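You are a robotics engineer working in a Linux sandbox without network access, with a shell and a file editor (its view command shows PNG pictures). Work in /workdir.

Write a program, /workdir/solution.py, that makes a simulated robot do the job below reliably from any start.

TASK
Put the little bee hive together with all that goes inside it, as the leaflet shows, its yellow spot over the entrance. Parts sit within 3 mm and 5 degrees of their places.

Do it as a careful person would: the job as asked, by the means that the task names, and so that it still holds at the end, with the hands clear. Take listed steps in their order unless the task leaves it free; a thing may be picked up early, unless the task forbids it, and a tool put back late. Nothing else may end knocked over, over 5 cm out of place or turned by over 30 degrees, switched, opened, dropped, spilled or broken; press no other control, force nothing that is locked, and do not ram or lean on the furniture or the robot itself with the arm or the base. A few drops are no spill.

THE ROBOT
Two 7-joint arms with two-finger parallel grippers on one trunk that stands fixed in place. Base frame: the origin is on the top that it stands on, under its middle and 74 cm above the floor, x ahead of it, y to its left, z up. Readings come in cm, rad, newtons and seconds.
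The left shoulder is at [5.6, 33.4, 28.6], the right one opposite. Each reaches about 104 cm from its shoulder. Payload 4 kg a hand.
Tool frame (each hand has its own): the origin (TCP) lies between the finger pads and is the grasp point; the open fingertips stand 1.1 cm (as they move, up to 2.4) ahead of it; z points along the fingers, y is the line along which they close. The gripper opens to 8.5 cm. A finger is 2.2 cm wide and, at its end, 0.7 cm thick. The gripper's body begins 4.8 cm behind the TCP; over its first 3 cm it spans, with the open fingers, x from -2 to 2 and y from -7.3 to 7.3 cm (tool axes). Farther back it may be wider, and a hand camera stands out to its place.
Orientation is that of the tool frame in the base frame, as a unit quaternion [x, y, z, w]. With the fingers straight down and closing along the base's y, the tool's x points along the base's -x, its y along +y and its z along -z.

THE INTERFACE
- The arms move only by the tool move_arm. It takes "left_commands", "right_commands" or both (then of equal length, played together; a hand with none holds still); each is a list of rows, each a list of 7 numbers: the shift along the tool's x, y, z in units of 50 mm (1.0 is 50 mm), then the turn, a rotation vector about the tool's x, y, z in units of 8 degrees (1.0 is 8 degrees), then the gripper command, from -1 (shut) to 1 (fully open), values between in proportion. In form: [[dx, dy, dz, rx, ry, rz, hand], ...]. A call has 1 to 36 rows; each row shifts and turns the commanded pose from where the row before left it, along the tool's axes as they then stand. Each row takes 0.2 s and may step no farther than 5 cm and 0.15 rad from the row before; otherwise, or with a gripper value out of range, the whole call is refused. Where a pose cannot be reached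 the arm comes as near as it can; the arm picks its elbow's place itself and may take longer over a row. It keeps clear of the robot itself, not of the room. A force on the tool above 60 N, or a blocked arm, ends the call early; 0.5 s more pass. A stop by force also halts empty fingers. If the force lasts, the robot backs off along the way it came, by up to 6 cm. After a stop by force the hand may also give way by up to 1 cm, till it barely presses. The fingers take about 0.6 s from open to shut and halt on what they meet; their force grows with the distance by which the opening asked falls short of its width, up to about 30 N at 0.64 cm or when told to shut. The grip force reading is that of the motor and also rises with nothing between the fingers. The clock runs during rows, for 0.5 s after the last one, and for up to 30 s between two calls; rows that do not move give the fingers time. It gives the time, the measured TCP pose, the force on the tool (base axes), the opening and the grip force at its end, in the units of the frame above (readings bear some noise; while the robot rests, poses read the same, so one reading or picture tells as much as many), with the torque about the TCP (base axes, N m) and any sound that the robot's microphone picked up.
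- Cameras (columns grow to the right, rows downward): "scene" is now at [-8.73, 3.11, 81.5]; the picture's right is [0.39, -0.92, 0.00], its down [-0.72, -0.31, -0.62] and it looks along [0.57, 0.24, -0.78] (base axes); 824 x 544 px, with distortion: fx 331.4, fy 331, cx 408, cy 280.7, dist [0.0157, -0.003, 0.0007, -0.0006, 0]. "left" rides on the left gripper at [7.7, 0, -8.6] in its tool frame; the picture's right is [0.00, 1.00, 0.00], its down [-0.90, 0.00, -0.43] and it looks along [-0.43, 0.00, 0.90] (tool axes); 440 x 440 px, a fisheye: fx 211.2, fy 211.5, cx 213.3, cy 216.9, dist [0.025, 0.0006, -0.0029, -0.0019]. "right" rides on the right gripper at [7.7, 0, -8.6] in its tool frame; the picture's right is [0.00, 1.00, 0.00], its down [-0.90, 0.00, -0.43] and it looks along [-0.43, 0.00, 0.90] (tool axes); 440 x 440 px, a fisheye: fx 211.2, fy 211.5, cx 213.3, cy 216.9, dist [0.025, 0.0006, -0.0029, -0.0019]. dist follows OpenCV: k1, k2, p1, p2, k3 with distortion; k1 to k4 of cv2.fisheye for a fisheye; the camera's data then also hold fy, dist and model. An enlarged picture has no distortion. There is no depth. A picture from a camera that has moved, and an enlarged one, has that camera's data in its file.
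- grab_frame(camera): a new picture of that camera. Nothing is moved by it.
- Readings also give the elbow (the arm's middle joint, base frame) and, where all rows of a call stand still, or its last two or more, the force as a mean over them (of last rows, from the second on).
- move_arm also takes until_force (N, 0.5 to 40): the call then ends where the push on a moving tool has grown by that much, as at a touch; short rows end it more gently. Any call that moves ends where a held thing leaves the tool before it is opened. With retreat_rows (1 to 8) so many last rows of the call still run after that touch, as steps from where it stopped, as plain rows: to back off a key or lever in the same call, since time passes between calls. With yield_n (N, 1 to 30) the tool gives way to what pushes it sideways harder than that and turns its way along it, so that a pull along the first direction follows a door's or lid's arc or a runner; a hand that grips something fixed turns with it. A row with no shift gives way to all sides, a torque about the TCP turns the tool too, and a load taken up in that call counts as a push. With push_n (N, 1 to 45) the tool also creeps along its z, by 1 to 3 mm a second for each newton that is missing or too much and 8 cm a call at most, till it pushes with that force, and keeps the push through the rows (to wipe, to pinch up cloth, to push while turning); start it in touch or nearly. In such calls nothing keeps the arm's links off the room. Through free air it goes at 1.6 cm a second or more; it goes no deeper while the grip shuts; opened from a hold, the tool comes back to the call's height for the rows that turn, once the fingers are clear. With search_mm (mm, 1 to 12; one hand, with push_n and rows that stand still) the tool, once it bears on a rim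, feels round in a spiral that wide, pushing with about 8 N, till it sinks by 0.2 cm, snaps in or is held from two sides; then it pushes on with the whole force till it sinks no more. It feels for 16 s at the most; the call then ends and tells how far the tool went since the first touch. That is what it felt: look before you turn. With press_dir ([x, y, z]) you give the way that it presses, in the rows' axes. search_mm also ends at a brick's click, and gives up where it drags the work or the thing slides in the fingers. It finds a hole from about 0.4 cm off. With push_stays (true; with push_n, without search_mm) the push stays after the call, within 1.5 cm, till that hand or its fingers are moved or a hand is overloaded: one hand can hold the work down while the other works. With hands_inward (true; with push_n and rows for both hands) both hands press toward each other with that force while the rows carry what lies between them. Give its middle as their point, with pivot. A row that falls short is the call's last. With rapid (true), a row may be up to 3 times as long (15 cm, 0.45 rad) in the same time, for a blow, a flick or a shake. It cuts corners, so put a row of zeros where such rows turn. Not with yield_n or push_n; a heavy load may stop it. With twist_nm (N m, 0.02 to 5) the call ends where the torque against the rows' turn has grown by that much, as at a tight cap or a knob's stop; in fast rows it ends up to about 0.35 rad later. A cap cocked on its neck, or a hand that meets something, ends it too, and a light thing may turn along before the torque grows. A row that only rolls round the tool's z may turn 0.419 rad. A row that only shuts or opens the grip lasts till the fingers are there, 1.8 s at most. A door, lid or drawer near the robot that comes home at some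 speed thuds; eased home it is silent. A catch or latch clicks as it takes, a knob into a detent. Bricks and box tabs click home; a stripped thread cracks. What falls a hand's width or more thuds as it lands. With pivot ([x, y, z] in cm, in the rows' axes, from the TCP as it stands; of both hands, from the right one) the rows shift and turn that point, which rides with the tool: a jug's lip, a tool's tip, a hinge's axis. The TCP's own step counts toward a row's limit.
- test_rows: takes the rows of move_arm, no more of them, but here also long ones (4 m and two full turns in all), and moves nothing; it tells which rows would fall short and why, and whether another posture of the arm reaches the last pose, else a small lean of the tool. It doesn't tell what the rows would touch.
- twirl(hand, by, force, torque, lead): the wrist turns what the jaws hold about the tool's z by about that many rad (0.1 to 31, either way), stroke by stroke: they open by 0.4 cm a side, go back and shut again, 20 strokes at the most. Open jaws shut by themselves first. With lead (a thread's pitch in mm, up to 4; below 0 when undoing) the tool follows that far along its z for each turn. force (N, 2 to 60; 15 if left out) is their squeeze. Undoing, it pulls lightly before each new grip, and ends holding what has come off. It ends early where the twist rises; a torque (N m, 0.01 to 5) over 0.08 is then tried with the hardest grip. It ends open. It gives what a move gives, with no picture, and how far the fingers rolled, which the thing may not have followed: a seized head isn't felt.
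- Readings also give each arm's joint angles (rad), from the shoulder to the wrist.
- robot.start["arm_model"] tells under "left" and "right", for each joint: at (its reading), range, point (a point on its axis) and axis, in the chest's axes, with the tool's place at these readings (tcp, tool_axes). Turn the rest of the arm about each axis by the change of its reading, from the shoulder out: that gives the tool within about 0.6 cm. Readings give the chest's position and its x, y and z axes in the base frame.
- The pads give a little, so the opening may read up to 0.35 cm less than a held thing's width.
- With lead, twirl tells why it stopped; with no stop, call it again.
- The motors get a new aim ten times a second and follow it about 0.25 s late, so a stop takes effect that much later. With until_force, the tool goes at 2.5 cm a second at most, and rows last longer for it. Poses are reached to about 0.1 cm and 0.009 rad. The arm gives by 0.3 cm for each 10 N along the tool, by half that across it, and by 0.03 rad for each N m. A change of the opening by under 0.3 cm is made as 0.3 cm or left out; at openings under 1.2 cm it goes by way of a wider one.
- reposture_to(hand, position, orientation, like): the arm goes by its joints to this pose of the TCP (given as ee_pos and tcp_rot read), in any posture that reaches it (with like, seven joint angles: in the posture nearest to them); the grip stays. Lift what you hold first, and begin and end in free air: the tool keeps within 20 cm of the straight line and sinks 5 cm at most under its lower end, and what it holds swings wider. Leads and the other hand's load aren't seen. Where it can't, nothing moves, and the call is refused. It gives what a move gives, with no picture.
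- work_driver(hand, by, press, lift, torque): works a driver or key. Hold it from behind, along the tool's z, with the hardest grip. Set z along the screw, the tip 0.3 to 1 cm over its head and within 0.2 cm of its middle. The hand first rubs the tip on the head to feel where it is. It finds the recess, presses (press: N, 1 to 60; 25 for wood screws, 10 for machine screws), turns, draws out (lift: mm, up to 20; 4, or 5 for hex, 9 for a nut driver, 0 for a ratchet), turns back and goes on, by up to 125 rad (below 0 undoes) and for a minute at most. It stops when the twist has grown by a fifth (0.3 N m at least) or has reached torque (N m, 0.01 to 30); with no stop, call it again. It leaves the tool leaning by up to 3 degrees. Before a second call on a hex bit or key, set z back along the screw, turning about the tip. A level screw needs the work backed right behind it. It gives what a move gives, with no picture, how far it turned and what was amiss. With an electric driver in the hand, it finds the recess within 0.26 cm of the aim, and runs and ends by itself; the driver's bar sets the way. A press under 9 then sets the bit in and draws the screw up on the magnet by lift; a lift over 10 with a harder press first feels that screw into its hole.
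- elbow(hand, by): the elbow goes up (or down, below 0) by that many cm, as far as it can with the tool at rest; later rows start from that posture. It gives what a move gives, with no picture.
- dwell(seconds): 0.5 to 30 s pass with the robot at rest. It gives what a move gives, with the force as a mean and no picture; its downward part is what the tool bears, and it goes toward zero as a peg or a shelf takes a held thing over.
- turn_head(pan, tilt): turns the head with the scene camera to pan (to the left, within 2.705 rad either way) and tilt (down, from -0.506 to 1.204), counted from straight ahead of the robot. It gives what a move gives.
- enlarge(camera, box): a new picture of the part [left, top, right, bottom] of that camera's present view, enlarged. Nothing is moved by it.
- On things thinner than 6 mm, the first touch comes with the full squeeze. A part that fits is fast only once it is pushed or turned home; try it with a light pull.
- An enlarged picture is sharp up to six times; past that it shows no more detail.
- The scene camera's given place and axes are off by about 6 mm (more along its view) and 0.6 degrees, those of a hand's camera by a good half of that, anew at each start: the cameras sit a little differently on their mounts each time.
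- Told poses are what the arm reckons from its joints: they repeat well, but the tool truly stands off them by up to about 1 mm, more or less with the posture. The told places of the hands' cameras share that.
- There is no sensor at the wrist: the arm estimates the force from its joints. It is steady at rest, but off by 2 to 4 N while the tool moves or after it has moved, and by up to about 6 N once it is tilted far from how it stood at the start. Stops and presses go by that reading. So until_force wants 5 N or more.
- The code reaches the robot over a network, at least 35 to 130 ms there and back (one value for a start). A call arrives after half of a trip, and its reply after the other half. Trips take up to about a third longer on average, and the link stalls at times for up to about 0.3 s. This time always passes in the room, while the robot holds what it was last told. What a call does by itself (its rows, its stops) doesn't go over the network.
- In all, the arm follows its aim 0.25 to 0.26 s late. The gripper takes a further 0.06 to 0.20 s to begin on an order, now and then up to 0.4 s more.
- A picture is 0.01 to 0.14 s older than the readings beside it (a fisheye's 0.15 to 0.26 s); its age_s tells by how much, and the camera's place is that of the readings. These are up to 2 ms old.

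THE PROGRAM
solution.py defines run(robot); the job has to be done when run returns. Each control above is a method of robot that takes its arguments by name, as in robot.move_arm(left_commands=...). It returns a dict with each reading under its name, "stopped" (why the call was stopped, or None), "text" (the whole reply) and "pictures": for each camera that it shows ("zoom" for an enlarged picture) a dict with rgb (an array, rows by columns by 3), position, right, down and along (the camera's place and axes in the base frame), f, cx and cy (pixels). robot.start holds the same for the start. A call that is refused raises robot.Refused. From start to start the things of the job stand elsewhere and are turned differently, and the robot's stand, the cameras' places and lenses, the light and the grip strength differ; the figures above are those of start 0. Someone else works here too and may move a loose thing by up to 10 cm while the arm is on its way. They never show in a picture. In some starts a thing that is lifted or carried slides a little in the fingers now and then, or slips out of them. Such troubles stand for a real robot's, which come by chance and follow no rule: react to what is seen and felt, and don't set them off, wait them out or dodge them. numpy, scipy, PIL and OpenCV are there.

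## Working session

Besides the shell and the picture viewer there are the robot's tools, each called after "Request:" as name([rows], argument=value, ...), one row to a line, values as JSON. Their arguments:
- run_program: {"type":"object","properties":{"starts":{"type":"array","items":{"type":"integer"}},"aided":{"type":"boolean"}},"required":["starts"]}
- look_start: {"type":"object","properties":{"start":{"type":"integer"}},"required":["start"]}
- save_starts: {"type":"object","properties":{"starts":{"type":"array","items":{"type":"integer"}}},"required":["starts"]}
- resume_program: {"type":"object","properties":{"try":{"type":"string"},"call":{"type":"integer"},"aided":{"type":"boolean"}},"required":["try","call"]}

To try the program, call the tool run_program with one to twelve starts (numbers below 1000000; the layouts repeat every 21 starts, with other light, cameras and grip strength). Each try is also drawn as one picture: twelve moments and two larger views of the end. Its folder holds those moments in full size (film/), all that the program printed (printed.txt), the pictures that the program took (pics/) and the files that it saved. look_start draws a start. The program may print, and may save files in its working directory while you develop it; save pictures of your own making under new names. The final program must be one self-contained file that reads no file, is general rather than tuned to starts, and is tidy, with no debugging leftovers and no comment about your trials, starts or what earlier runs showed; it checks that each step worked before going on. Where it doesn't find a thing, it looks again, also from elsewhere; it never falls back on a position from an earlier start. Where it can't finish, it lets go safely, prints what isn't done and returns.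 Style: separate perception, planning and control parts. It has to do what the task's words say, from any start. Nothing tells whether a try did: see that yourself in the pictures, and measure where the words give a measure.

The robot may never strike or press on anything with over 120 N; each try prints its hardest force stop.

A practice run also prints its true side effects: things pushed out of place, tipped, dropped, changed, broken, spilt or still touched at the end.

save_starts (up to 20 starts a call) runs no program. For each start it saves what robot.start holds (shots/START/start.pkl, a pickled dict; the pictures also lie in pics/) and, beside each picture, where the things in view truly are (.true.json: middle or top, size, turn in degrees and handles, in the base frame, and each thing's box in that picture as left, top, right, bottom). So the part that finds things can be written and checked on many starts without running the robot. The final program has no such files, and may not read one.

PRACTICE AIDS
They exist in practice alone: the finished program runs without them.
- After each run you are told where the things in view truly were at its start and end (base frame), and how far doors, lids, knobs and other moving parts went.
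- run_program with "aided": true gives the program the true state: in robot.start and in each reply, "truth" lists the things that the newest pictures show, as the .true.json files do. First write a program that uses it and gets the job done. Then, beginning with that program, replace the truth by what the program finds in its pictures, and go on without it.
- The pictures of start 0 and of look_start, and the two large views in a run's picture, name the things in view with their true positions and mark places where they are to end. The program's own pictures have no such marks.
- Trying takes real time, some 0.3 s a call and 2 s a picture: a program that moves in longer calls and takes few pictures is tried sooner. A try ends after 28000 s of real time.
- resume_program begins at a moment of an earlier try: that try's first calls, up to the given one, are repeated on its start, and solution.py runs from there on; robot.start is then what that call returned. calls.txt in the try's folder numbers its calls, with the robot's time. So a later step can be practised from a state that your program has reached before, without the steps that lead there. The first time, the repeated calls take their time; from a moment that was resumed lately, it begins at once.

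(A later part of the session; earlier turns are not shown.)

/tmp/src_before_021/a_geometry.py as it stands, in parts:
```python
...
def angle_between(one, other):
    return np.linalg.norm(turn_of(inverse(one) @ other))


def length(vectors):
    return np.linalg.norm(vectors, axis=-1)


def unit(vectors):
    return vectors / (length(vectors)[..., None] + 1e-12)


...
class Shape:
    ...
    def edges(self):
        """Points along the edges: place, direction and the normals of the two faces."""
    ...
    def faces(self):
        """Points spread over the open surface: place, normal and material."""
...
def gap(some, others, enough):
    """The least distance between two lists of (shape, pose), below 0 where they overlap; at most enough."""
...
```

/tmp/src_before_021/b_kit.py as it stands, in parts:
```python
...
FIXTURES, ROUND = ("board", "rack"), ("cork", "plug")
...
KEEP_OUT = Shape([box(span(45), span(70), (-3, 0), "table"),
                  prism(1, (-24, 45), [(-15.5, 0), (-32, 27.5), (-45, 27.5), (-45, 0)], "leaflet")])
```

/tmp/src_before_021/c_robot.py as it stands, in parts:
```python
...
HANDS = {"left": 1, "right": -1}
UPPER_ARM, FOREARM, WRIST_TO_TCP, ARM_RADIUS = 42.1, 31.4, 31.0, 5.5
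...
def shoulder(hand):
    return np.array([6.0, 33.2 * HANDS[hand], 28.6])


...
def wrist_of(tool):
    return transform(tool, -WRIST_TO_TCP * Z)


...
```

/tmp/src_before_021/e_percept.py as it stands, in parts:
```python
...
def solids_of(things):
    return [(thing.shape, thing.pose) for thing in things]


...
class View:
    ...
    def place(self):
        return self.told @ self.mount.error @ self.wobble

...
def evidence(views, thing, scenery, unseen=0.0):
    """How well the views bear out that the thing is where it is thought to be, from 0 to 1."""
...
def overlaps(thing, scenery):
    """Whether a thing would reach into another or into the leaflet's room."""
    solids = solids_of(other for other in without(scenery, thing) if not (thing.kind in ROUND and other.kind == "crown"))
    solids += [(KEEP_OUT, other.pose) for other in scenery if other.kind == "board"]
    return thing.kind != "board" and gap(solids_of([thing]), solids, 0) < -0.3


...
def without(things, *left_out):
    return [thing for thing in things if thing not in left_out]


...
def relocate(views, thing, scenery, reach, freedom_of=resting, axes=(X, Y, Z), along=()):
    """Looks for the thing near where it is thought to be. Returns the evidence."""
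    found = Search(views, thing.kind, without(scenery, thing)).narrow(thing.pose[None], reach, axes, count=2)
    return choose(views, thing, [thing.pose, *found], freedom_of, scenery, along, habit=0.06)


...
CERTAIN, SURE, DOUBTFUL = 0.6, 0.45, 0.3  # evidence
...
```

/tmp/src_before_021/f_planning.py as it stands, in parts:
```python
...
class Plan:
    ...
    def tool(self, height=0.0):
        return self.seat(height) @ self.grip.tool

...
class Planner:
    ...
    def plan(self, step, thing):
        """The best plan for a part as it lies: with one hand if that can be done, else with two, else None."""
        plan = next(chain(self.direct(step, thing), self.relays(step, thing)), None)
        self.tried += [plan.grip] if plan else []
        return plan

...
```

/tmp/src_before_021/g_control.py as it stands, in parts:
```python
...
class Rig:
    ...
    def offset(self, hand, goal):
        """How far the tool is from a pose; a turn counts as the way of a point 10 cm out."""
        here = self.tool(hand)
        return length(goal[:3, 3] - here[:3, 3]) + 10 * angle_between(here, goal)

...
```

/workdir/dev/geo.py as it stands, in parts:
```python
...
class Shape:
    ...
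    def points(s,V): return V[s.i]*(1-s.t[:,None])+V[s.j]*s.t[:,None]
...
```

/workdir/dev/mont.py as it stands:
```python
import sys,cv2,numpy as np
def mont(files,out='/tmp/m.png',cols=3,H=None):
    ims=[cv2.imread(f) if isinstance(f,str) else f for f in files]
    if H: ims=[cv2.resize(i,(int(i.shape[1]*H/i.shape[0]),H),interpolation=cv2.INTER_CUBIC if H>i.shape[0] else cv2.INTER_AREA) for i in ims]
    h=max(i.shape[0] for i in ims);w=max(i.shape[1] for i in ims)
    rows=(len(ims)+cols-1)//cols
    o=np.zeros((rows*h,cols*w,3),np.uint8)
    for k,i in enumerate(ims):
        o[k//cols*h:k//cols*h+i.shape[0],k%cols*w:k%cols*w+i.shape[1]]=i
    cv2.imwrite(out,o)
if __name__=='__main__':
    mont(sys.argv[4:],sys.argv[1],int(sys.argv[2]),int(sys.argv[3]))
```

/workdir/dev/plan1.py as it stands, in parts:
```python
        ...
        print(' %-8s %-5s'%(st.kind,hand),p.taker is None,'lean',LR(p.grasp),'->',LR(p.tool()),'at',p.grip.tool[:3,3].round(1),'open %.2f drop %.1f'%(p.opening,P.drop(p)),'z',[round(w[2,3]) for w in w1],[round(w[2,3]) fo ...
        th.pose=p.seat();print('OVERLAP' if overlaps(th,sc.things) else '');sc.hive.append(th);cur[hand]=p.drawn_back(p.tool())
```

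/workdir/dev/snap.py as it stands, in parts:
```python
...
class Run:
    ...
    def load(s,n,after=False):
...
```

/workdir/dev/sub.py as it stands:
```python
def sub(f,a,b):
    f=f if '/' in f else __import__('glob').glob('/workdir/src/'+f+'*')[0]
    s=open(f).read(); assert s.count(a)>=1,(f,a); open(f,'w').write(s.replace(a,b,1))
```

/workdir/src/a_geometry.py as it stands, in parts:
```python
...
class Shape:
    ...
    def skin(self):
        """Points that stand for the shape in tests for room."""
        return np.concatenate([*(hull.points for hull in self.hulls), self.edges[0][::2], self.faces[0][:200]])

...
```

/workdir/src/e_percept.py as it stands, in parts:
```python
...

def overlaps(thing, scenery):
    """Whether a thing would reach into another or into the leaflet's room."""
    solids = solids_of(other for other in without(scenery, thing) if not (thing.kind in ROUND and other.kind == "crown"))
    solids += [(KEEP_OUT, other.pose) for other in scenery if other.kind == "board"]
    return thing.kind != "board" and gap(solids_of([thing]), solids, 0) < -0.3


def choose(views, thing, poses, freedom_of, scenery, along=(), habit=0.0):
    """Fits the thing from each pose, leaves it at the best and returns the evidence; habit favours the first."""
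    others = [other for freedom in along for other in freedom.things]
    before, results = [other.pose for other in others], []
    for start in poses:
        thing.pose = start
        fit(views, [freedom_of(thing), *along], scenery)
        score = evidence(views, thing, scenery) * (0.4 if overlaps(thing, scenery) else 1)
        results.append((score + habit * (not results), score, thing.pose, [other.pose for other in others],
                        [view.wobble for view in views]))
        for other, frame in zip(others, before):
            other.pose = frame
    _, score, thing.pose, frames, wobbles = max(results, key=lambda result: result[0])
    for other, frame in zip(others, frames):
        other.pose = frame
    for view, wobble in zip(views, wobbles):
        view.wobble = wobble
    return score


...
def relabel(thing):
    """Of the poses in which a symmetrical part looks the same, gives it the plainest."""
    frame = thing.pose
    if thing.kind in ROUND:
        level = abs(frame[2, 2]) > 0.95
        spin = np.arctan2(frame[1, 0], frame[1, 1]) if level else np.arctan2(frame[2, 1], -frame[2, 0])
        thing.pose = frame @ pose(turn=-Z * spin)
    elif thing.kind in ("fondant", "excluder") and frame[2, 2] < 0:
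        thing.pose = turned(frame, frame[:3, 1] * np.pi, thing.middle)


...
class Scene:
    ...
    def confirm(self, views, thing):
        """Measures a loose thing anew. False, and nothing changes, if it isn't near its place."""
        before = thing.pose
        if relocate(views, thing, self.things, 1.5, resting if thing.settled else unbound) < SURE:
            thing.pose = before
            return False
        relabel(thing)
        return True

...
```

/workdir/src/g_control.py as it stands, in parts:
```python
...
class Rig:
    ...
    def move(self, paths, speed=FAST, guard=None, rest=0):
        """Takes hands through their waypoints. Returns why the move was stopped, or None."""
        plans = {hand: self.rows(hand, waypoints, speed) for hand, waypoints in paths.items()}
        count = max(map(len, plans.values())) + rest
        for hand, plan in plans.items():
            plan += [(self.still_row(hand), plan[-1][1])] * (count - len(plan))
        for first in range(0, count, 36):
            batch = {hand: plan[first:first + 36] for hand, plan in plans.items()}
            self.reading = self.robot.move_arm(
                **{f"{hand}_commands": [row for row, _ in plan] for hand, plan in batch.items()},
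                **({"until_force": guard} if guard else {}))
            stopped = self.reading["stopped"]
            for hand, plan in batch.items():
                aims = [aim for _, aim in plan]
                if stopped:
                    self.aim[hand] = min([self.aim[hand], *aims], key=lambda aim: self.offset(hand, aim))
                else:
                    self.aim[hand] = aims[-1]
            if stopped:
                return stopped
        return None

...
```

```bash
cd /workdir; cat > /tmp/ed1.py <<'EOF'
exec(open('/workdir/dev/sub.py').read())
# 1 aim
sub('g','''            for hand, plan in batch.items():
                aims = [aim for _, aim in plan]
                if stopped:
                    self.aim[hand] = min([self.aim[hand], *aims], key=lambda aim: self.offset(hand, aim))
                else:
                    self.aim[hand] = aims[-1]
''','''            for hand, plan in batch.items():
                followed = not stopped and angle_between(plan[-1][1], self.tool(hand)) < 0.03
                self.aim[hand] = plan[-1][1] if followed else self.tool(hand)
''')
# 3 skin
sub('a','''        return np.concatenate([*(hull.points for hull in self.hulls), self.edges[0][::2], self.faces[0][:200]])''',
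'''        return np.concatenate([*(hull.points for hull in self.hulls), [hull.points.mean(0) for hull in self.hulls],
                               self.edges[0][::2], self.faces[0][:200]])''')
# 4 floating
sub('e','''def overlaps(thing, scenery):
    """Whether a thing would reach into another or into the leaflet's room."""
    solids = solids_of(other for other in without(scenery, thing) if not (thing.kind in ROUND and other.kind == "crown"))
    solids += [(KEEP_OUT, other.pose) for other in scenery if other.kind == "board"]
    return thing.kind != "board" and gap(solids_of([thing]), solids, 0) < -0.3
''','''def plausibility(thing, scenery):
    """Less than 1 if a thing would reach into another or into the leaflet's room, or would hang in the air."""
    holed = [other for other in scenery if thing.kind in ROUND and other.kind == "crown"]
    solids = solids_of(without(scenery, thing, *holed)) + [(KEEP_OUT, other.pose) for other in scenery if other.kind == "board"]
    room = gap(solids_of([thing]), solids, 1)
    if thing.kind != "board" and room < -0.3:
        return 0.4
    return 1.0 if thing.settled or thing.gripped or gap(solids_of([thing]), solids_of(holed), room) < 0.7 else 0.75
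''')
sub('e','''(0.4 if overlaps(thing, scenery) else 1)''','''plausibility(thing, scenery)''')
# 5
sub('e','''frame[2, 2] < 0:''','''frame[2, 2] < -0.2:''')
sub('e','''        """Measures a loose thing anew. False, and nothing changes, if it isn't near its place."""
        before = thing.pose
        if relocate(views, thing, self.things, 1.5, resting if thing.settled else unbound) < SURE:
            thing.pose = before
            return False
''','''        """Measures a loose thing anew. False, and nothing changes, if it isn't near its place."""
        before, still_there = thing.pose, evidence(views, thing, self.things) > SURE
        if relocate(views, thing, self.things, 1.5, resting if thing.settled else unbound) < SURE:
            thing.pose = before
            return still_there
''')
EOF
python3 /tmp/ed1.py; sed -i 's/overlaps(th,sc.things)/plausibility(th,sc.things)<1/' dev/plan1.py; grep -n "Setback grasp\|confirm" runs/019_start1102/log.txt | cut -c1-230 | head -40
```

```text
24:  84.7   #4 confirm True block [69.35  8.61  1.6 ] [-0.  -0.   0.3] moved [-0.1   0.02  0.  ] ev 0.94 [0.97, 0.92]  true [69.5, 8.5, 1.6] y90.0 t0 err [-0.15  0.11 -0.  ] cpu 0.7
26:  89.6   #5 confirm True block [69.34  8.59  1.6 ] [ 0.  -0.   0.2] moved [-0.01 -0.02  0.  ] ev 0.92 [0.95, 0.88]  true [69.5, 8.5, 1.6] y90.0 t0 err [-0.16  0.09 -0.  ] cpu 0.8
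39: 147.8   #8 confirm True block [69.18  8.67  1.6 ] [   0.     0.  -179.6] moved [-0.03  0.03  0.  ] ev 0.95 [0.96, 0.94]  true [69.3, 8.5, 1.6] y90.0 t0 err [-0.12  0.17  0.  ] cpu 0.7
41: 152.6   #9 confirm True block [69.18  8.67  1.6 ] [   0.     0.  -179.6] moved [ 0.01 -0.01  0.  ] ev 0.91 [0.94, 0.86]  true [69.3, 8.5, 1.6] y90.0 t0 err [-0.12  0.17  0.  ] cpu 0.8
65: 186.4   #15 confirm True body [ 49.46 -14.03   5.9 ] [0.  0.  0.3] moved [-0.05  0.02  0.  ] ev 0.87 [0.87, 0.87]  true [49.5, -14.0, 5.9] y90.0 t0 err [-0.04 -0.03 -0.  ] cpu 0.8
67: 192.6   #16 confirm True body [ 49.42 -14.03   5.9 ] [0.  0.  0.3] moved [-0.04  0.   -0.  ] ev 0.83 [0.88, 0.79]  true [49.5, -14.0, 5.9] y90.0 t0 err [-0.08 -0.03 -0.  ] cpu 0.9
89: 222.3   #22 confirm True excluder [66.43 -6.02  6.95] [ 0.  -0.   0.3] moved [-0.07 -0.06 -0.  ] ev 0.76 [0.58, 0.82]  true [66.5, -6.0, 7.0] y90.0 t0 err [-0.07 -0.02 -0.05] cpu 0.8
91: 227.8   #23 confirm True excluder [66.45 -6.03  6.95] [-0.  -0.  -0.1] moved [ 0.02 -0.01 -0.  ] ev 0.77 [0.81, 0.76]  true [66.5, -6.0, 7.0] y90.0 t0 err [-0.05 -0.03 -0.05] cpu 0.8
111: 339.8   #27 confirm True excluder [56.89  1.79  5.95] [ 121.4  -16.6 -122.9] moved [ 0.01 -0.04  0.09] ev 0.83 [0.49, 0.83, 0.86, 0.84]  true [57.0, 1.8, 5.9] y87.0 t90 err [-0.11 -0.01  0.05] cpu 1.5
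113: 348.1   #28 confirm True excluder [56.39  2.17  5.88] [119.8   8.9 119.6] moved [-0.49  0.38 -0.08] ev 0.67 [0.24, 0.71]  true [57.0, 1.8, 5.9] y87.0 t90 err [-0.61  0.37 -0.02] cpu 0.8
114: 348.1 !! Setback grasp the part is not between the fingers
122: 385.5   #31 confirm True excluder [56.89  1.78  5.95] [ 121.5  -16.6 -122.9] moved [-0.02 -0.03  0.05] ev 0.83 [0.48, 0.83, 0.84, 0.85]  true [57.0, 1.8, 5.9] y87.0 t90 err [-0.11 -0.02  0.05] cpu 1.5
124: 393.8   #32 confirm False excluder [56.89  1.78  5.95] [ 121.5  -16.6 -122.9] moved [0. 0. 0.] ev 0.77 [0.6, 0.77]  true [57.0, 1.8, 5.9] y87.0 t90 err [-0.11 -0.02  0.05] cpu 0.8
125: 393.8 !! Setback grasp the part is not between the fingers
133: 440.6   #35 confirm True excluder [56.99  1.84  5.86] [ 121.8  -16.5 -122.6] moved [0.14 0.04 0.  ] ev 0.83 [0.39, 0.83, 0.87, 0.84]  true [57.0, 1.8, 5.9] y87.0 t90 err [-0.01  0.04 -0.04] cpu 1.4
135: 446.9   #36 confirm False excluder [56.99  1.84  5.86] [ 121.8  -16.5 -122.6] moved [0. 0. 0.] ev 0.72 [0.45, 0.73]  true [57.0, 1.8, 5.9] y87.0 t90 err [-0.01  0.04 -0.04] cpu 0.7
136: 446.9 !! Setback grasp the part is not between the fingers
144: 491.1   #39 confirm True excluder [57.    1.85  5.85] [ 121.8  -16.6 -122.6] moved [ 0.09 -0.06 -0.  ] ev 0.84 [0.44, 0.82, 0.87, 0.85]  true [57.0, 1.8, 5.9] y87.0 t90 err [ 0.    0.05 -0.05] cpu 1.4
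146: 497.4   #40 confirm False excluder [57.    1.85  5.85] [ 121.8  -16.6 -122.6] moved [0. 0. 0.] ev 0.66 [0.48, 0.66]  true [57.0, 1.8, 5.9] y87.0 t90 err [ 0.    0.05 -0.05] cpu 0.7
147: 497.4 !! Setback grasp the part is not between the fingers
155: 540.8   #43 confirm True excluder [56.87  1.78  5.95] [ 121.4  -16.6 -122.9] moved [-0.08 -0.11  0.1 ] ev 0.82 [0.5, 0.81, 0.84, 0.85]  true [57.0, 1.8, 5.9] y87.0 t90 err [-0.13 -0.02  0.05] cpu 1.4
157: 548.9   #44 confirm True excluder [56.37  2.18  5.8 ] [ 121.5  -15.7 -123.7] moved [-0.49  0.39 -0.15] ev 0.61 [0.24, 0.64]  true [57.0, 1.8, 5.9] y87.0 t90 err [-0.63  0.38 -0.1 ] cpu 0.8
164: 574.3   #46 confirm True excluder [ 48.17 -10.33  23.91] [-36.6  17.2 110.8] moved [ 0.17 -0.17 -0.15] ev 0.73 [0.71, 0.73]  true [48.0, -10.2, 24.0] y26.0 t34 err [ 0.17 -0.13 -0.09] cpu 0.7
191: 627.6   #52 confirm True frame [ 66.41 -11.04   5.95] [-0.  -0.   0.3] moved [-0.11 -0.06 -0.  ] ev 0.86 [0.92, 0.84]  true [66.5, -11.0, 6.0] y90.0 t0 err [-0.09 -0.04 -0.05] cpu 0.7
193: 632.7   #53 confirm True frame [ 66.4  -11.04   5.95] [-0.  -0.   0.1] moved [-0.01  0.    0.  ] ev 0.88 [0.94, 0.87]  true [66.5, -11.0, 6.0] y90.0 t0 err [-0.1  -0.04 -0.05] cpu 0.7
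206: 683.8   #56 confirm True frame [57.27  4.77 18.6 ] [ 0.2 -0.1  0.5] moved [ 0.01 -0.    0.09] ev 0.90 [0.88, 0.9, 0.93, 0.89]  true [57.4, 4.8, 18.6] y90.0 t0 err [-0.13 -0.03  0.  ] cpu 1.4
208: 690.0   #57 confirm True frame [57.31  4.69 18.55] [ 0.1 -0.1  0.5] moved [ 0.04 -0.08 -0.06] ev 0.90 [0.92, 0.89]  true [57.4, 4.8, 18.6] y90.0 t0 err [-0.09 -0.11 -0.05] cpu 0.7
235: 725.4   #63 confirm True frame [ 66.41 -16.04   5.95] [   0.    -0.  -179.9] moved [-0.13 -0.06  0.  ] ev 0.90 [0.93, 0.88]  true [66.5, -16.0, 6.0] y90.0 t0 err [-0.09 -0.04 -0.05] cpu 0.6
237: 730.3   #64 confirm True frame [ 66.43 -16.04   5.95] [   0.    -0.  -179.9] moved [ 0.01 -0.    0.  ] ev 0.87 [0.91, 0.86]  true [66.5, -16.0, 6.0] y90.0 t0 err [-0.07 -0.04 -0.05] cpu 0.7
250: 777.7   #67 confirm True frame [ 66.37 -16.04   5.95] [-0.  -0.   0.8] moved [-0.03 -0.03  0.  ] ev 0.88 [0.93, 0.86]  true [66.5, -16.0, 6.0] y91.0 t0 err [-0.13 -0.04 -0.05] cpu 0.6
252: 782.5   #68 confirm True frame [ 66.4  -16.05   5.95] [-0.  -0.   0.7] moved [ 0.03 -0.01  0.  ] ev 0.90 [0.94, 0.88]  true [66.5, -16.0, 6.0] y91.0 t0 err [-0.1  -0.05 -0.05] cpu 0.6
279: 815.9   #74 confirm True frame [ 66.42 -21.03   5.95] [   0.    -0.  -179.8] moved [-0.13 -0.04  0.  ] ev 0.89 [0.94, 0.87]  true [66.5, -21.0, 6.0] y90.0 t0 err [-0.08 -0.03 -0.05] cpu 0.6
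281: 820.9   #75 confirm True frame [ 66.43 -21.02   5.95] [   0.    -0.  -179.9] moved [0.02 0.   0.  ] ev 0.90 [0.91, 0.9]  true [66.5, -21.0, 6.0] y90.0 t0 err [-0.07 -0.02 -0.05] cpu 0.6
308: 854.4   #81 confirm True frame [ 66.44 -26.02   5.95] [-0.  -0.   0.2] moved [-0.13 -0.03  0.  ] ev 0.87 [0.9, 0.86]  true [66.5, -26.0, 6.0] y90.0 t0 err [-0.06 -0.02 -0.05] cpu 0.7
310: 859.3   #82 confirm True frame [ 66.44 -26.04   5.95] [-0.  -0.   0.1] moved [ 0.   -0.02  0.  ] ev 0.89 [0.91, 0.88]  true [66.5, -26.0, 6.0] y90.0 t0 err [-0.06 -0.04 -0.05] cpu 0.6
337: 898.1   #88 confirm True feeder [64.98 31.4   4.65] [  0.   -0.  176.3] moved [0. 0. 0.] ev 0.86 [0.79, 0.9]  true [65.1, 31.4, 4.7] y86.0 t0 err [-0.12  0.   -0.05] cpu 0.3
341: 902.2   #90 confirm True feeder [65.   31.4   4.65] [  0.   -0.  176.3] moved [0.02 0.   0.  ] ev 0.85 [0.73, 0.91]  true [65.1, 31.4, 4.7] y86.0 t0 err [-0.1   0.   -0.05] cpu 0.6
343: 907.1   #91 confirm True feeder [64.98 31.37  4.65] [  0.   -0.  176.3] moved [-0.01 -0.03  0.  ] ev 0.85 [0.77, 0.89]  true [65.1, 31.4, 4.7] y86.0 t0 err [-0.12 -0.03 -0.05] cpu 0.7
356: 948.2   #94 confirm True feeder [63.21 30.12  4.65] [  0.   -0.  179.7] moved [ 0.04 -0.08  0.  ] ev 0.84 [0.74, 0.89]  true [63.3, 30.1, 4.7] y89.0 t0 err [-0.09  0.02 -0.05] cpu 0.7
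358: 953.1   #95 confirm True feeder [63.22 30.09  4.65] [  0.   -0.  179.7] moved [ 0.01 -0.03 -0.  ] ev 0.85 [0.78, 0.89]  true [63.3, 30.1, 4.7] y89.0 t0 err [-0.08 -0.01 -0.05] cpu 0.7
```

```bash
cd /workdir; awk '$1>1150 && $1<1330' runs/019_start1102/log.txt | cut -c1-220
```

```text
1154.1    feel True [-0.02 -0.02 -0.03] F [1.4 0.8 1.1]
1154.1   #117 confirm True cork [69.33 22.16  1.95] [ 0. -0.  0.] moved [-0.   -0.03  0.  ] ev 0.95 [0.95, 0.0]  true [69.5, 22.2, 2.0] y90.0 t0 err [-0.17 -0.04 -0.05] cpu 0.6
1156.0  grasped 3.19 28.7 F [1.3 0.8 1.1]
1156.0  > carry
1157.3    feel True [-0.04 -0.06  0.  ] F [ 0.4  1.1 -0.2]
1162.3 !! INJECT cork 12 at [59.17, 19.84, 23.22]
1162.3 !! Setback go the part slipped out
1162.3  > back_off
1164.6  > search
1172.4   #118 recover True cork [61.65 20.38  3.16] [-0.2  0.4  0. ] moved [  2.49   0.54 -15.09] ev 0.91 [0.93, 0.92, 0.87, 0.0]  true [61.8, 20.2, 3.2] y89.0 t0 err [-0.15  0.18 -0.04] cpu 20.1
1172.4 !! found cork [61.65 20.38  3.16] [-0.2  0.4  0. ] rr [-0.15  0.18 -0.04]
1172.4  plan left [-0.  8. -0.] [ 0.  8. -0.] w 3.2 open 5.2
1172.4  > pick
1199.7   #119 refresh cpu 0.1 [0.58 9.   0.62 0.8  0.94 0.83 9.   9.   9.   9.   9.   9.   0.68 9.   0.69 0.56]
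1199.7   #120 confirm True cork [61.7  20.26  3.22] [ 0.  -0.5  0. ] moved [ 0.05 -0.13  0.06] ev 0.93 [0.97, 0.0, 0.83, 0.0]  true [61.8, 20.2, 3.2] y89.0 t0 err [-0.1   0.06  0.02] cpu 1.2
1204.0    stop: stopped in row 7 (left hand): the force on the tool changed by as much as was asked; the c [[1.1, -0.7, 0.8]]
1205.4    stop: stopped in row 4 (left hand): the force on the tool changed by as much as was asked; the c [[0.2, 0.5, 0.0]]
1205.4    feel False [0.02 0.05 2.6 ] F [0.2 0.5 0. ]
1205.4   #121 confirm True cork [61.74 20.24  3.23] [-0.  -0.1 -0. ] moved [ 0.04 -0.02  0.01] ev 0.94 [0.94, 0.0]  true [61.8, 20.2, 3.2] y89.0 t0 err [-0.06  0.04  0.03] cpu 0.6
1205.4 !! Setback grasp the part is not between the fingers
1205.4  > back_off
1208.2  > search
1220.6   #122 recover True cork [61.61 20.39  3.17] [-0.4  4.   0. ] moved [-0.13  0.15 -0.07] ev 0.90 [0.89, 0.93, 0.86, 0.0]  true [61.8, 20.2, 3.2] y89.0 t0 err [-0.19  0.19 -0.03] cpu 20.7
1220.6 !! found cork [61.61 20.39  3.17] [-0.4  4.   0. ] rr [-0.19  0.19 -0.03]
1220.6  plan left [-0. 12. -0.] [ 0.  8. -0.] w 3.2 open 5.2
1220.6  > pick
1247.2   #123 refresh cpu 0.2 [0.58 9.   0.61 0.8  0.95 0.83 9.   9.   9.   9.   9.   9.   0.7  9.   0.65 0.57]
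1247.2   #124 confirm True cork [61.69 20.25  3.21] [-0.2  0.2  0. ] moved [ 0.08 -0.14  0.04] ev 0.91 [0.96, 0.0, 0.82, 0.0]  true [61.8, 20.2, 3.2] y89.0 t0 err [-0.11  0.05  0.01] cpu 1.2
1252.0    stop: stopped in row 6 (left hand): the force on the tool changed by as much as was asked; the c [[1.9, 0.6, -0.3]]
1253.3    stop: stopped in row 4 (left hand): the force on the tool changed by as much as was asked; the c [[1.2, 0.7, -0.7]]
1253.3    feel False [0.11 0.02 2.57] F [ 1.2  0.7 -0.7]
1253.3   #125 confirm True cork [61.73 20.25  3.21] [-0.4 -0.1 -0. ] moved [0.03 0.   0.  ] ev 0.95 [0.95, 0.0]  true [61.8, 20.2, 3.2] y89.0 t0 err [-0.07  0.05  0.01] cpu 0.7
1253.3 !! Setback grasp the part is not between the fingers
1253.3  > back_off
1256.4  > search
1272.6   #126 recover True cork [61.65 20.39  3.14] [ 0.1  0.8 -0. ] moved [-0.08  0.14 -0.07] ev 0.88 [0.9, 0.85, 0.88, 0.0]  true [61.8, 20.2, 3.2] y89.0 t0 err [-0.15  0.19 -0.06] cpu 21.6
1272.6 !! found cork [61.65 20.39  3.14] [ 0.1  0.8 -0. ] rr [-0.15  0.19 -0.06]
1272.6  plan left [ 0. 16.  0.] [ 0. 15. -0.] w 3.2 open 5.2
1272.6  > pick
1300.2   #127 refresh cpu 0.2 [0.57 9.   0.63 0.77 0.95 0.82 9.   9.   9.   9.   9.   9.   0.62 9.   0.64 0.58]
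1300.2   #128 confirm True cork [61.72 20.25  3.21] [ 0.1 -0.2  0. ] moved [ 0.07 -0.15  0.07] ev 0.93 [0.97, 0.0, 0.85, 0.0]  true [61.8, 20.2, 3.2] y89.0 t0 err [-0.08  0.05  0.01] cpu 1.2
1305.7    feel True [ 0.01 -0.   -0.11] F [1.5 1.  0.2]
1305.7   #129 confirm True cork [61.74 20.23  3.22] [-0.5  0.2  0. ] moved [ 0.02 -0.02  0.01] ev 0.91 [0.91, 0.0]  true [61.8, 20.2, 3.2] y89.0 t0 err [-0.06  0.03  0.02] cpu 0.7
1308.0  grasped 3.19 29.0 F [1.6 1.  0.3]
1308.0  > carry
1315.4    feel True [-0.04 -0.08  0.04] F [ 0.1  0.5 -2.1]
1318.0   #130 measure True cork [51.83 18.   18.86] [-0.1  0.2  0.2] moved [-0.05 -0.02  0.05] ev 0.86 [0.9, 0.86, 0.83] hive 0.87 true [51.9, 18.0, 18.9] y89.0 t0 err [-0.07  0.   -0.04] cpu 2.0
1318.0    held miss [-0.03  0.09  3.21] tilt 0.3 turn 0.0 true [0.  0.1 3.2]
1322.0    feel True [-0.01  0.04 -0.  ] F [ 1.1 -0.4  0.6]
1322.0   #131 measure True cork [51.83 17.95 17.17] [ 0.1 -0.  -0.3] moved [-0.02 -0.02  0.02] ev 0.86 [0.91, 0.72, 0.88] hive 0.88 true [51.9, 17.9, 17.2] y88.0 t0 err [-0.07  0.05 -0.03] cpu 2.0
1322.0    held miss [-0.02  0.03  1.51] tilt 0.0 turn 0.0 true [0.  0.  1.5]
1322.0    settle [-0.02  0.02  0.01] 0.005
1322.0  align True
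1327.9    stop: stopped in row 14 (left hand): the force on the tool changed by as much as was asked; the  [[0.0, 2.7, 1.7]]
1329.4    feel True [ 0.03 -0.01  0.69] F [-2.3  3.6 14.3]
```

```bash
cd /workdir; cat > /tmp/el2.py <<'EOF'
exec(open('/workdir/dev/snap.py').read().split("if __name__")[0])
def lean(hand,tool):
    line = wrist_of(tool) - shoulder(hand);distance, way = length(line), unit(line)
    along = (UPPER_ARM ** 2 - FOREARM ** 2 + distance ** 2) / (2 * distance)
    return np.pi/2-np.arcsin(way[2])-np.arccos(min(along/UPPER_ARM,1))
for run in sys.argv[1:]:
    S=pickle.load(open('/workdir/runs/'+run+'/snaps.pkl','rb'))
    for k,h in enumerate(HANDS):
        A=[]
        for d in S:
          for m in d['views']:
            e=m['limbs'][20*k]-shoulder(h);w=wrist_of(m['tools'][h])-shoulder(h)
            A.append((np.arctan2(e[1],e[0]),(np.arctan2(e[1],e[0])-np.arctan2(w[1],w[0])+np.pi)%(2*np.pi)-np.pi,np.arccos(e[2]/length(e)),lean(h,m['tools'][h])))
        A=np.array(A);print(run,h,'az',A[:,0].min().round(2),A[:,0].max().round(2),'dev',A[:,1].min().round(2),A[:,1].max().round(2),'q2 min',A[:,2].min().round(2),'model lean min',A[:,3].min().round(2),np.sort(A[:,3])[len(A)//10].round(2))
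EOF
OMP_NUM_THREADS=1 python3 /tmp/el2.py 018_start8 018_start9 018_start10 018_start11 014_start4 014_start5 014_start6 019_start1100 019_start1101 019_start1102 019_start1103
```

```text
018_start8 left az -0.73 1.04 dev -0.26 0.37 q2 min 0.2 model lean min 0.2 0.41
018_start8 right az -1.03 0.91 dev -0.83 0.04 q2 min 0.2 model lean min 0.2 0.28
018_start9 left az -0.46 1.14 dev -0.1 0.35 q2 min 0.2 model lean min 0.19 0.41
018_start9 right az -1.01 0.92 dev -0.94 0.05 q2 min 0.2 model lean min 0.2 0.26
018_start10 left az -0.74 1.02 dev -0.28 0.36 q2 min 0.2 model lean min 0.19 0.45
018_start10 right az -1.03 0.91 dev -0.82 0.06 q2 min 0.2 model lean min 0.2 0.28
018_start11 left az -0.61 1.02 dev -0.23 0.32 q2 min 0.2 model lean min 0.2 0.43
018_start11 right az -0.96 0.97 dev -0.89 0.05 q2 min 0.2 model lean min 0.2 0.26
014_start4 left az -0.51 1.04 dev -0.14 0.34 q2 min 0.2 model lean min 0.2 0.41
014_start4 right az -0.91 1.21 dev -0.83 0.08 q2 min 0.2 model lean min 0.2 0.27
014_start5 left az -0.63 1.15 dev -0.2 0.43 q2 min 0.12 model lean min 0.13 0.45
014_start5 right az -1.12 0.87 dev -0.91 0.06 q2 min 0.2 model lean min 0.2 0.29
014_start6 left az -0.48 1.14 dev -0.17 0.33 q2 min 0.2 model lean min 0.2 0.41
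014_start6 right az -0.98 0.95 dev -0.9 0.05 q2 min 0.2 model lean min 0.2 0.27
019_start1100 left az -0.71 1.07 dev -0.23 0.38 q2 min 0.2 model lean min 0.2 0.43
019_start1100 right az -1.12 0.92 dev -0.91 0.04 q2 min 0.2 model lean min 0.2 0.28
019_start1101 left az -0.89 1.07 dev -0.53 0.34 q2 min 0.2 model lean min 0.2 0.39
019_start1101 right az -1.01 0.97 dev -0.93 0.04 q2 min 0.2 model lean min 0.2 0.26
019_start1102 left az -0.79 1.42 dev -0.17 0.92 q2 min 0.12 model lean min 0.08 0.41
019_start1102 right az -1.13 0.96 dev -0.93 0.17 q2 min 0.17 model lean min 0.17 0.27
019_start1103 left az -2.12 1.1 dev -1.49 0.59 q2 min 0.16 model lean min 0.0 0.21
019_start1103 right az -0.96 0.92 dev -0.89 0.04 q2 min 0.2 model lean min 0.2 0.26
```

```bash
cd /workdir; awk '$1>1655' runs/019_start1102/log.txt | grep -v "measure True\|stop:\|settle\|feel\|align\|held miss" | cut -c1-200 | head -50
```

```text
1656.0  slide True
1659.5 !! lower failed roof [-0.09 -0.16  1.06] tilt 0.3 turn 0.2
1671.5  slide True
1675.0 !! lower failed roof [-0.11 -0.11  1.06] tilt 0.3 turn 0.2
1689.7  slide True
1693.1 !! lower failed roof [-0.05 -0.12  1.05] tilt 0.3 turn 0.2
1707.0  slide True
1710.4 !! lower failed roof [-0.2  -0.08  1.09] tilt 0.5 turn 0.0
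1714.7 !! Setback insert the part does not go in
1714.7  > put_down
1714.7  > carry
1722.6 !! SHORT go right [-0.46 -0.76  1.78] 2.05
1722.6 !! Setback carry the arm falls short
1722.6  > put_down
1722.6  > carry
1728.9  > let_go
1731.8  > search
1734.8 !! SHORT go right [ 0.52  0.65 -0.02] 1.08
1741.4 !! SHORT go right [-0.03  0.02  0.09] 1.14
1741.4   #169 recover True roof [ 48.87 -21.17   4.34] [0.1 0.3 0. ] moved [-0.03 -0.02 -0.06] ev 0.88 [0.91, 0.87, 0.91, 0.87]  true [48.9, -21.1, 4.5] y90.0 t0 err [-0.03 -0.07 -0.16] cpu 20.5
1741.4 !! found roof [ 48.87 -21.17   4.34] [0.1 0.3 0. ] rr [-0.03 -0.07 -0.16]
1741.4  plan right [ 8.  0. 90.] [ 8. -0. 90.] w 1.76 open 3.76
1741.4  > pick
1767.0 !! SHORT go right [-0.59 -0.66 -0.07] 1.42
1767.0   #170 refresh cpu 0.1 [0.67 9.   0.72 0.67 0.95 0.71 9.   9.   9.   9.   9.   9.   0.6  9.   0.46 0.37]
1767.0   #171 confirm True roof [ 48.92 -21.15   4.36] [-0.1  0.3 -0. ] moved [0.04 0.02 0.02] ev 0.90 [0.9, 0.9, 0.92, 0.89]  true [48.9, -21.1, 4.5] y90.0 t0 err [ 0.02 -0.05 -0.14] cpu 1.4
1772.9   #172 confirm True roof [ 48.94 -21.13   4.37] [0.1 0.2 0.1] moved [0.02 0.02 0.01] ev 0.91 [0.9, 0.91]  true [48.9, -21.1, 4.5] y90.0 t0 err [ 0.04 -0.03 -0.13] cpu 0.7
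1774.9  grasped 1.8 28.4 F [ 2.3  0.5 -0.3]
1774.9  > carry
1783.0 !! SHORT go right [ 0.58  0.86 -1.88] 2.20
1783.0 !! Setback carry the arm falls short
1783.0  > put_down
1783.0  > carry
1790.6 !! SHORT go right [-0.47 -0.67  1.84] 2.12
1790.6 !! Setback carry the arm falls short
1790.6  > put_down
1790.6  > carry
1796.7  > let_go
1799.6  > search
1802.9 !! SHORT go right [0.5  0.72 0.05] 1.18
1811.7 !! SHORT go right [ 0.01 -0.01 -0.03] 1.19
1811.7   #173 recover True roof [ 48.6  -21.34   4.33] [0.  0.3 0.1] moved [-0.07  0.12 -0.07] ev 0.88 [0.87, 0.91, 0.91, 0.86]  true [48.6, -21.3, 4.5] y90.0 t0 err [-0.   -0.04 -0.17] cpu 19.9
1811.7 !! found roof [ 48.6  -21.34   4.33] [0.  0.3 0.1] rr [-0.   -0.04 -0.17]
1811.7  plan right [  8.   0. -90.] [  8.  -0. -90.] w 1.76 open 3.76
1811.7  > pick
1837.1 !! SHORT go right [-0.49 -0.72  0.06] 1.47
1837.1   #174 refresh cpu 0.1 [0.63 9.   0.74 0.66 0.9  0.7  9.   9.   9.   9.   9.   9.   0.62 9.   0.5  0.53]
1837.1   #175 confirm True roof [ 48.63 -21.34   4.38] [0.1 0.3 0.2] moved [ 0.03 -0.    0.05] ev 0.89 [0.9, 0.9, 0.9, 0.88]  true [48.6, -21.3, 4.5] y90.0 t0 err [ 0.03 -0.04 -0.12] cpu 1.3
1843.1   #176 confirm True roof [ 48.63 -21.34   4.38] [0.1 0.2 0.2] moved [ 0. -0.  0.] ev 0.88 [0.87, 0.89]  true [48.6, -21.3, 4.5] y90.0 t0 err [ 0.03 -0.04 -0.12] cpu 0.7
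1844.9  grasped 1.8 28.6 F [ 1.6 -0.4 -0.3]
```

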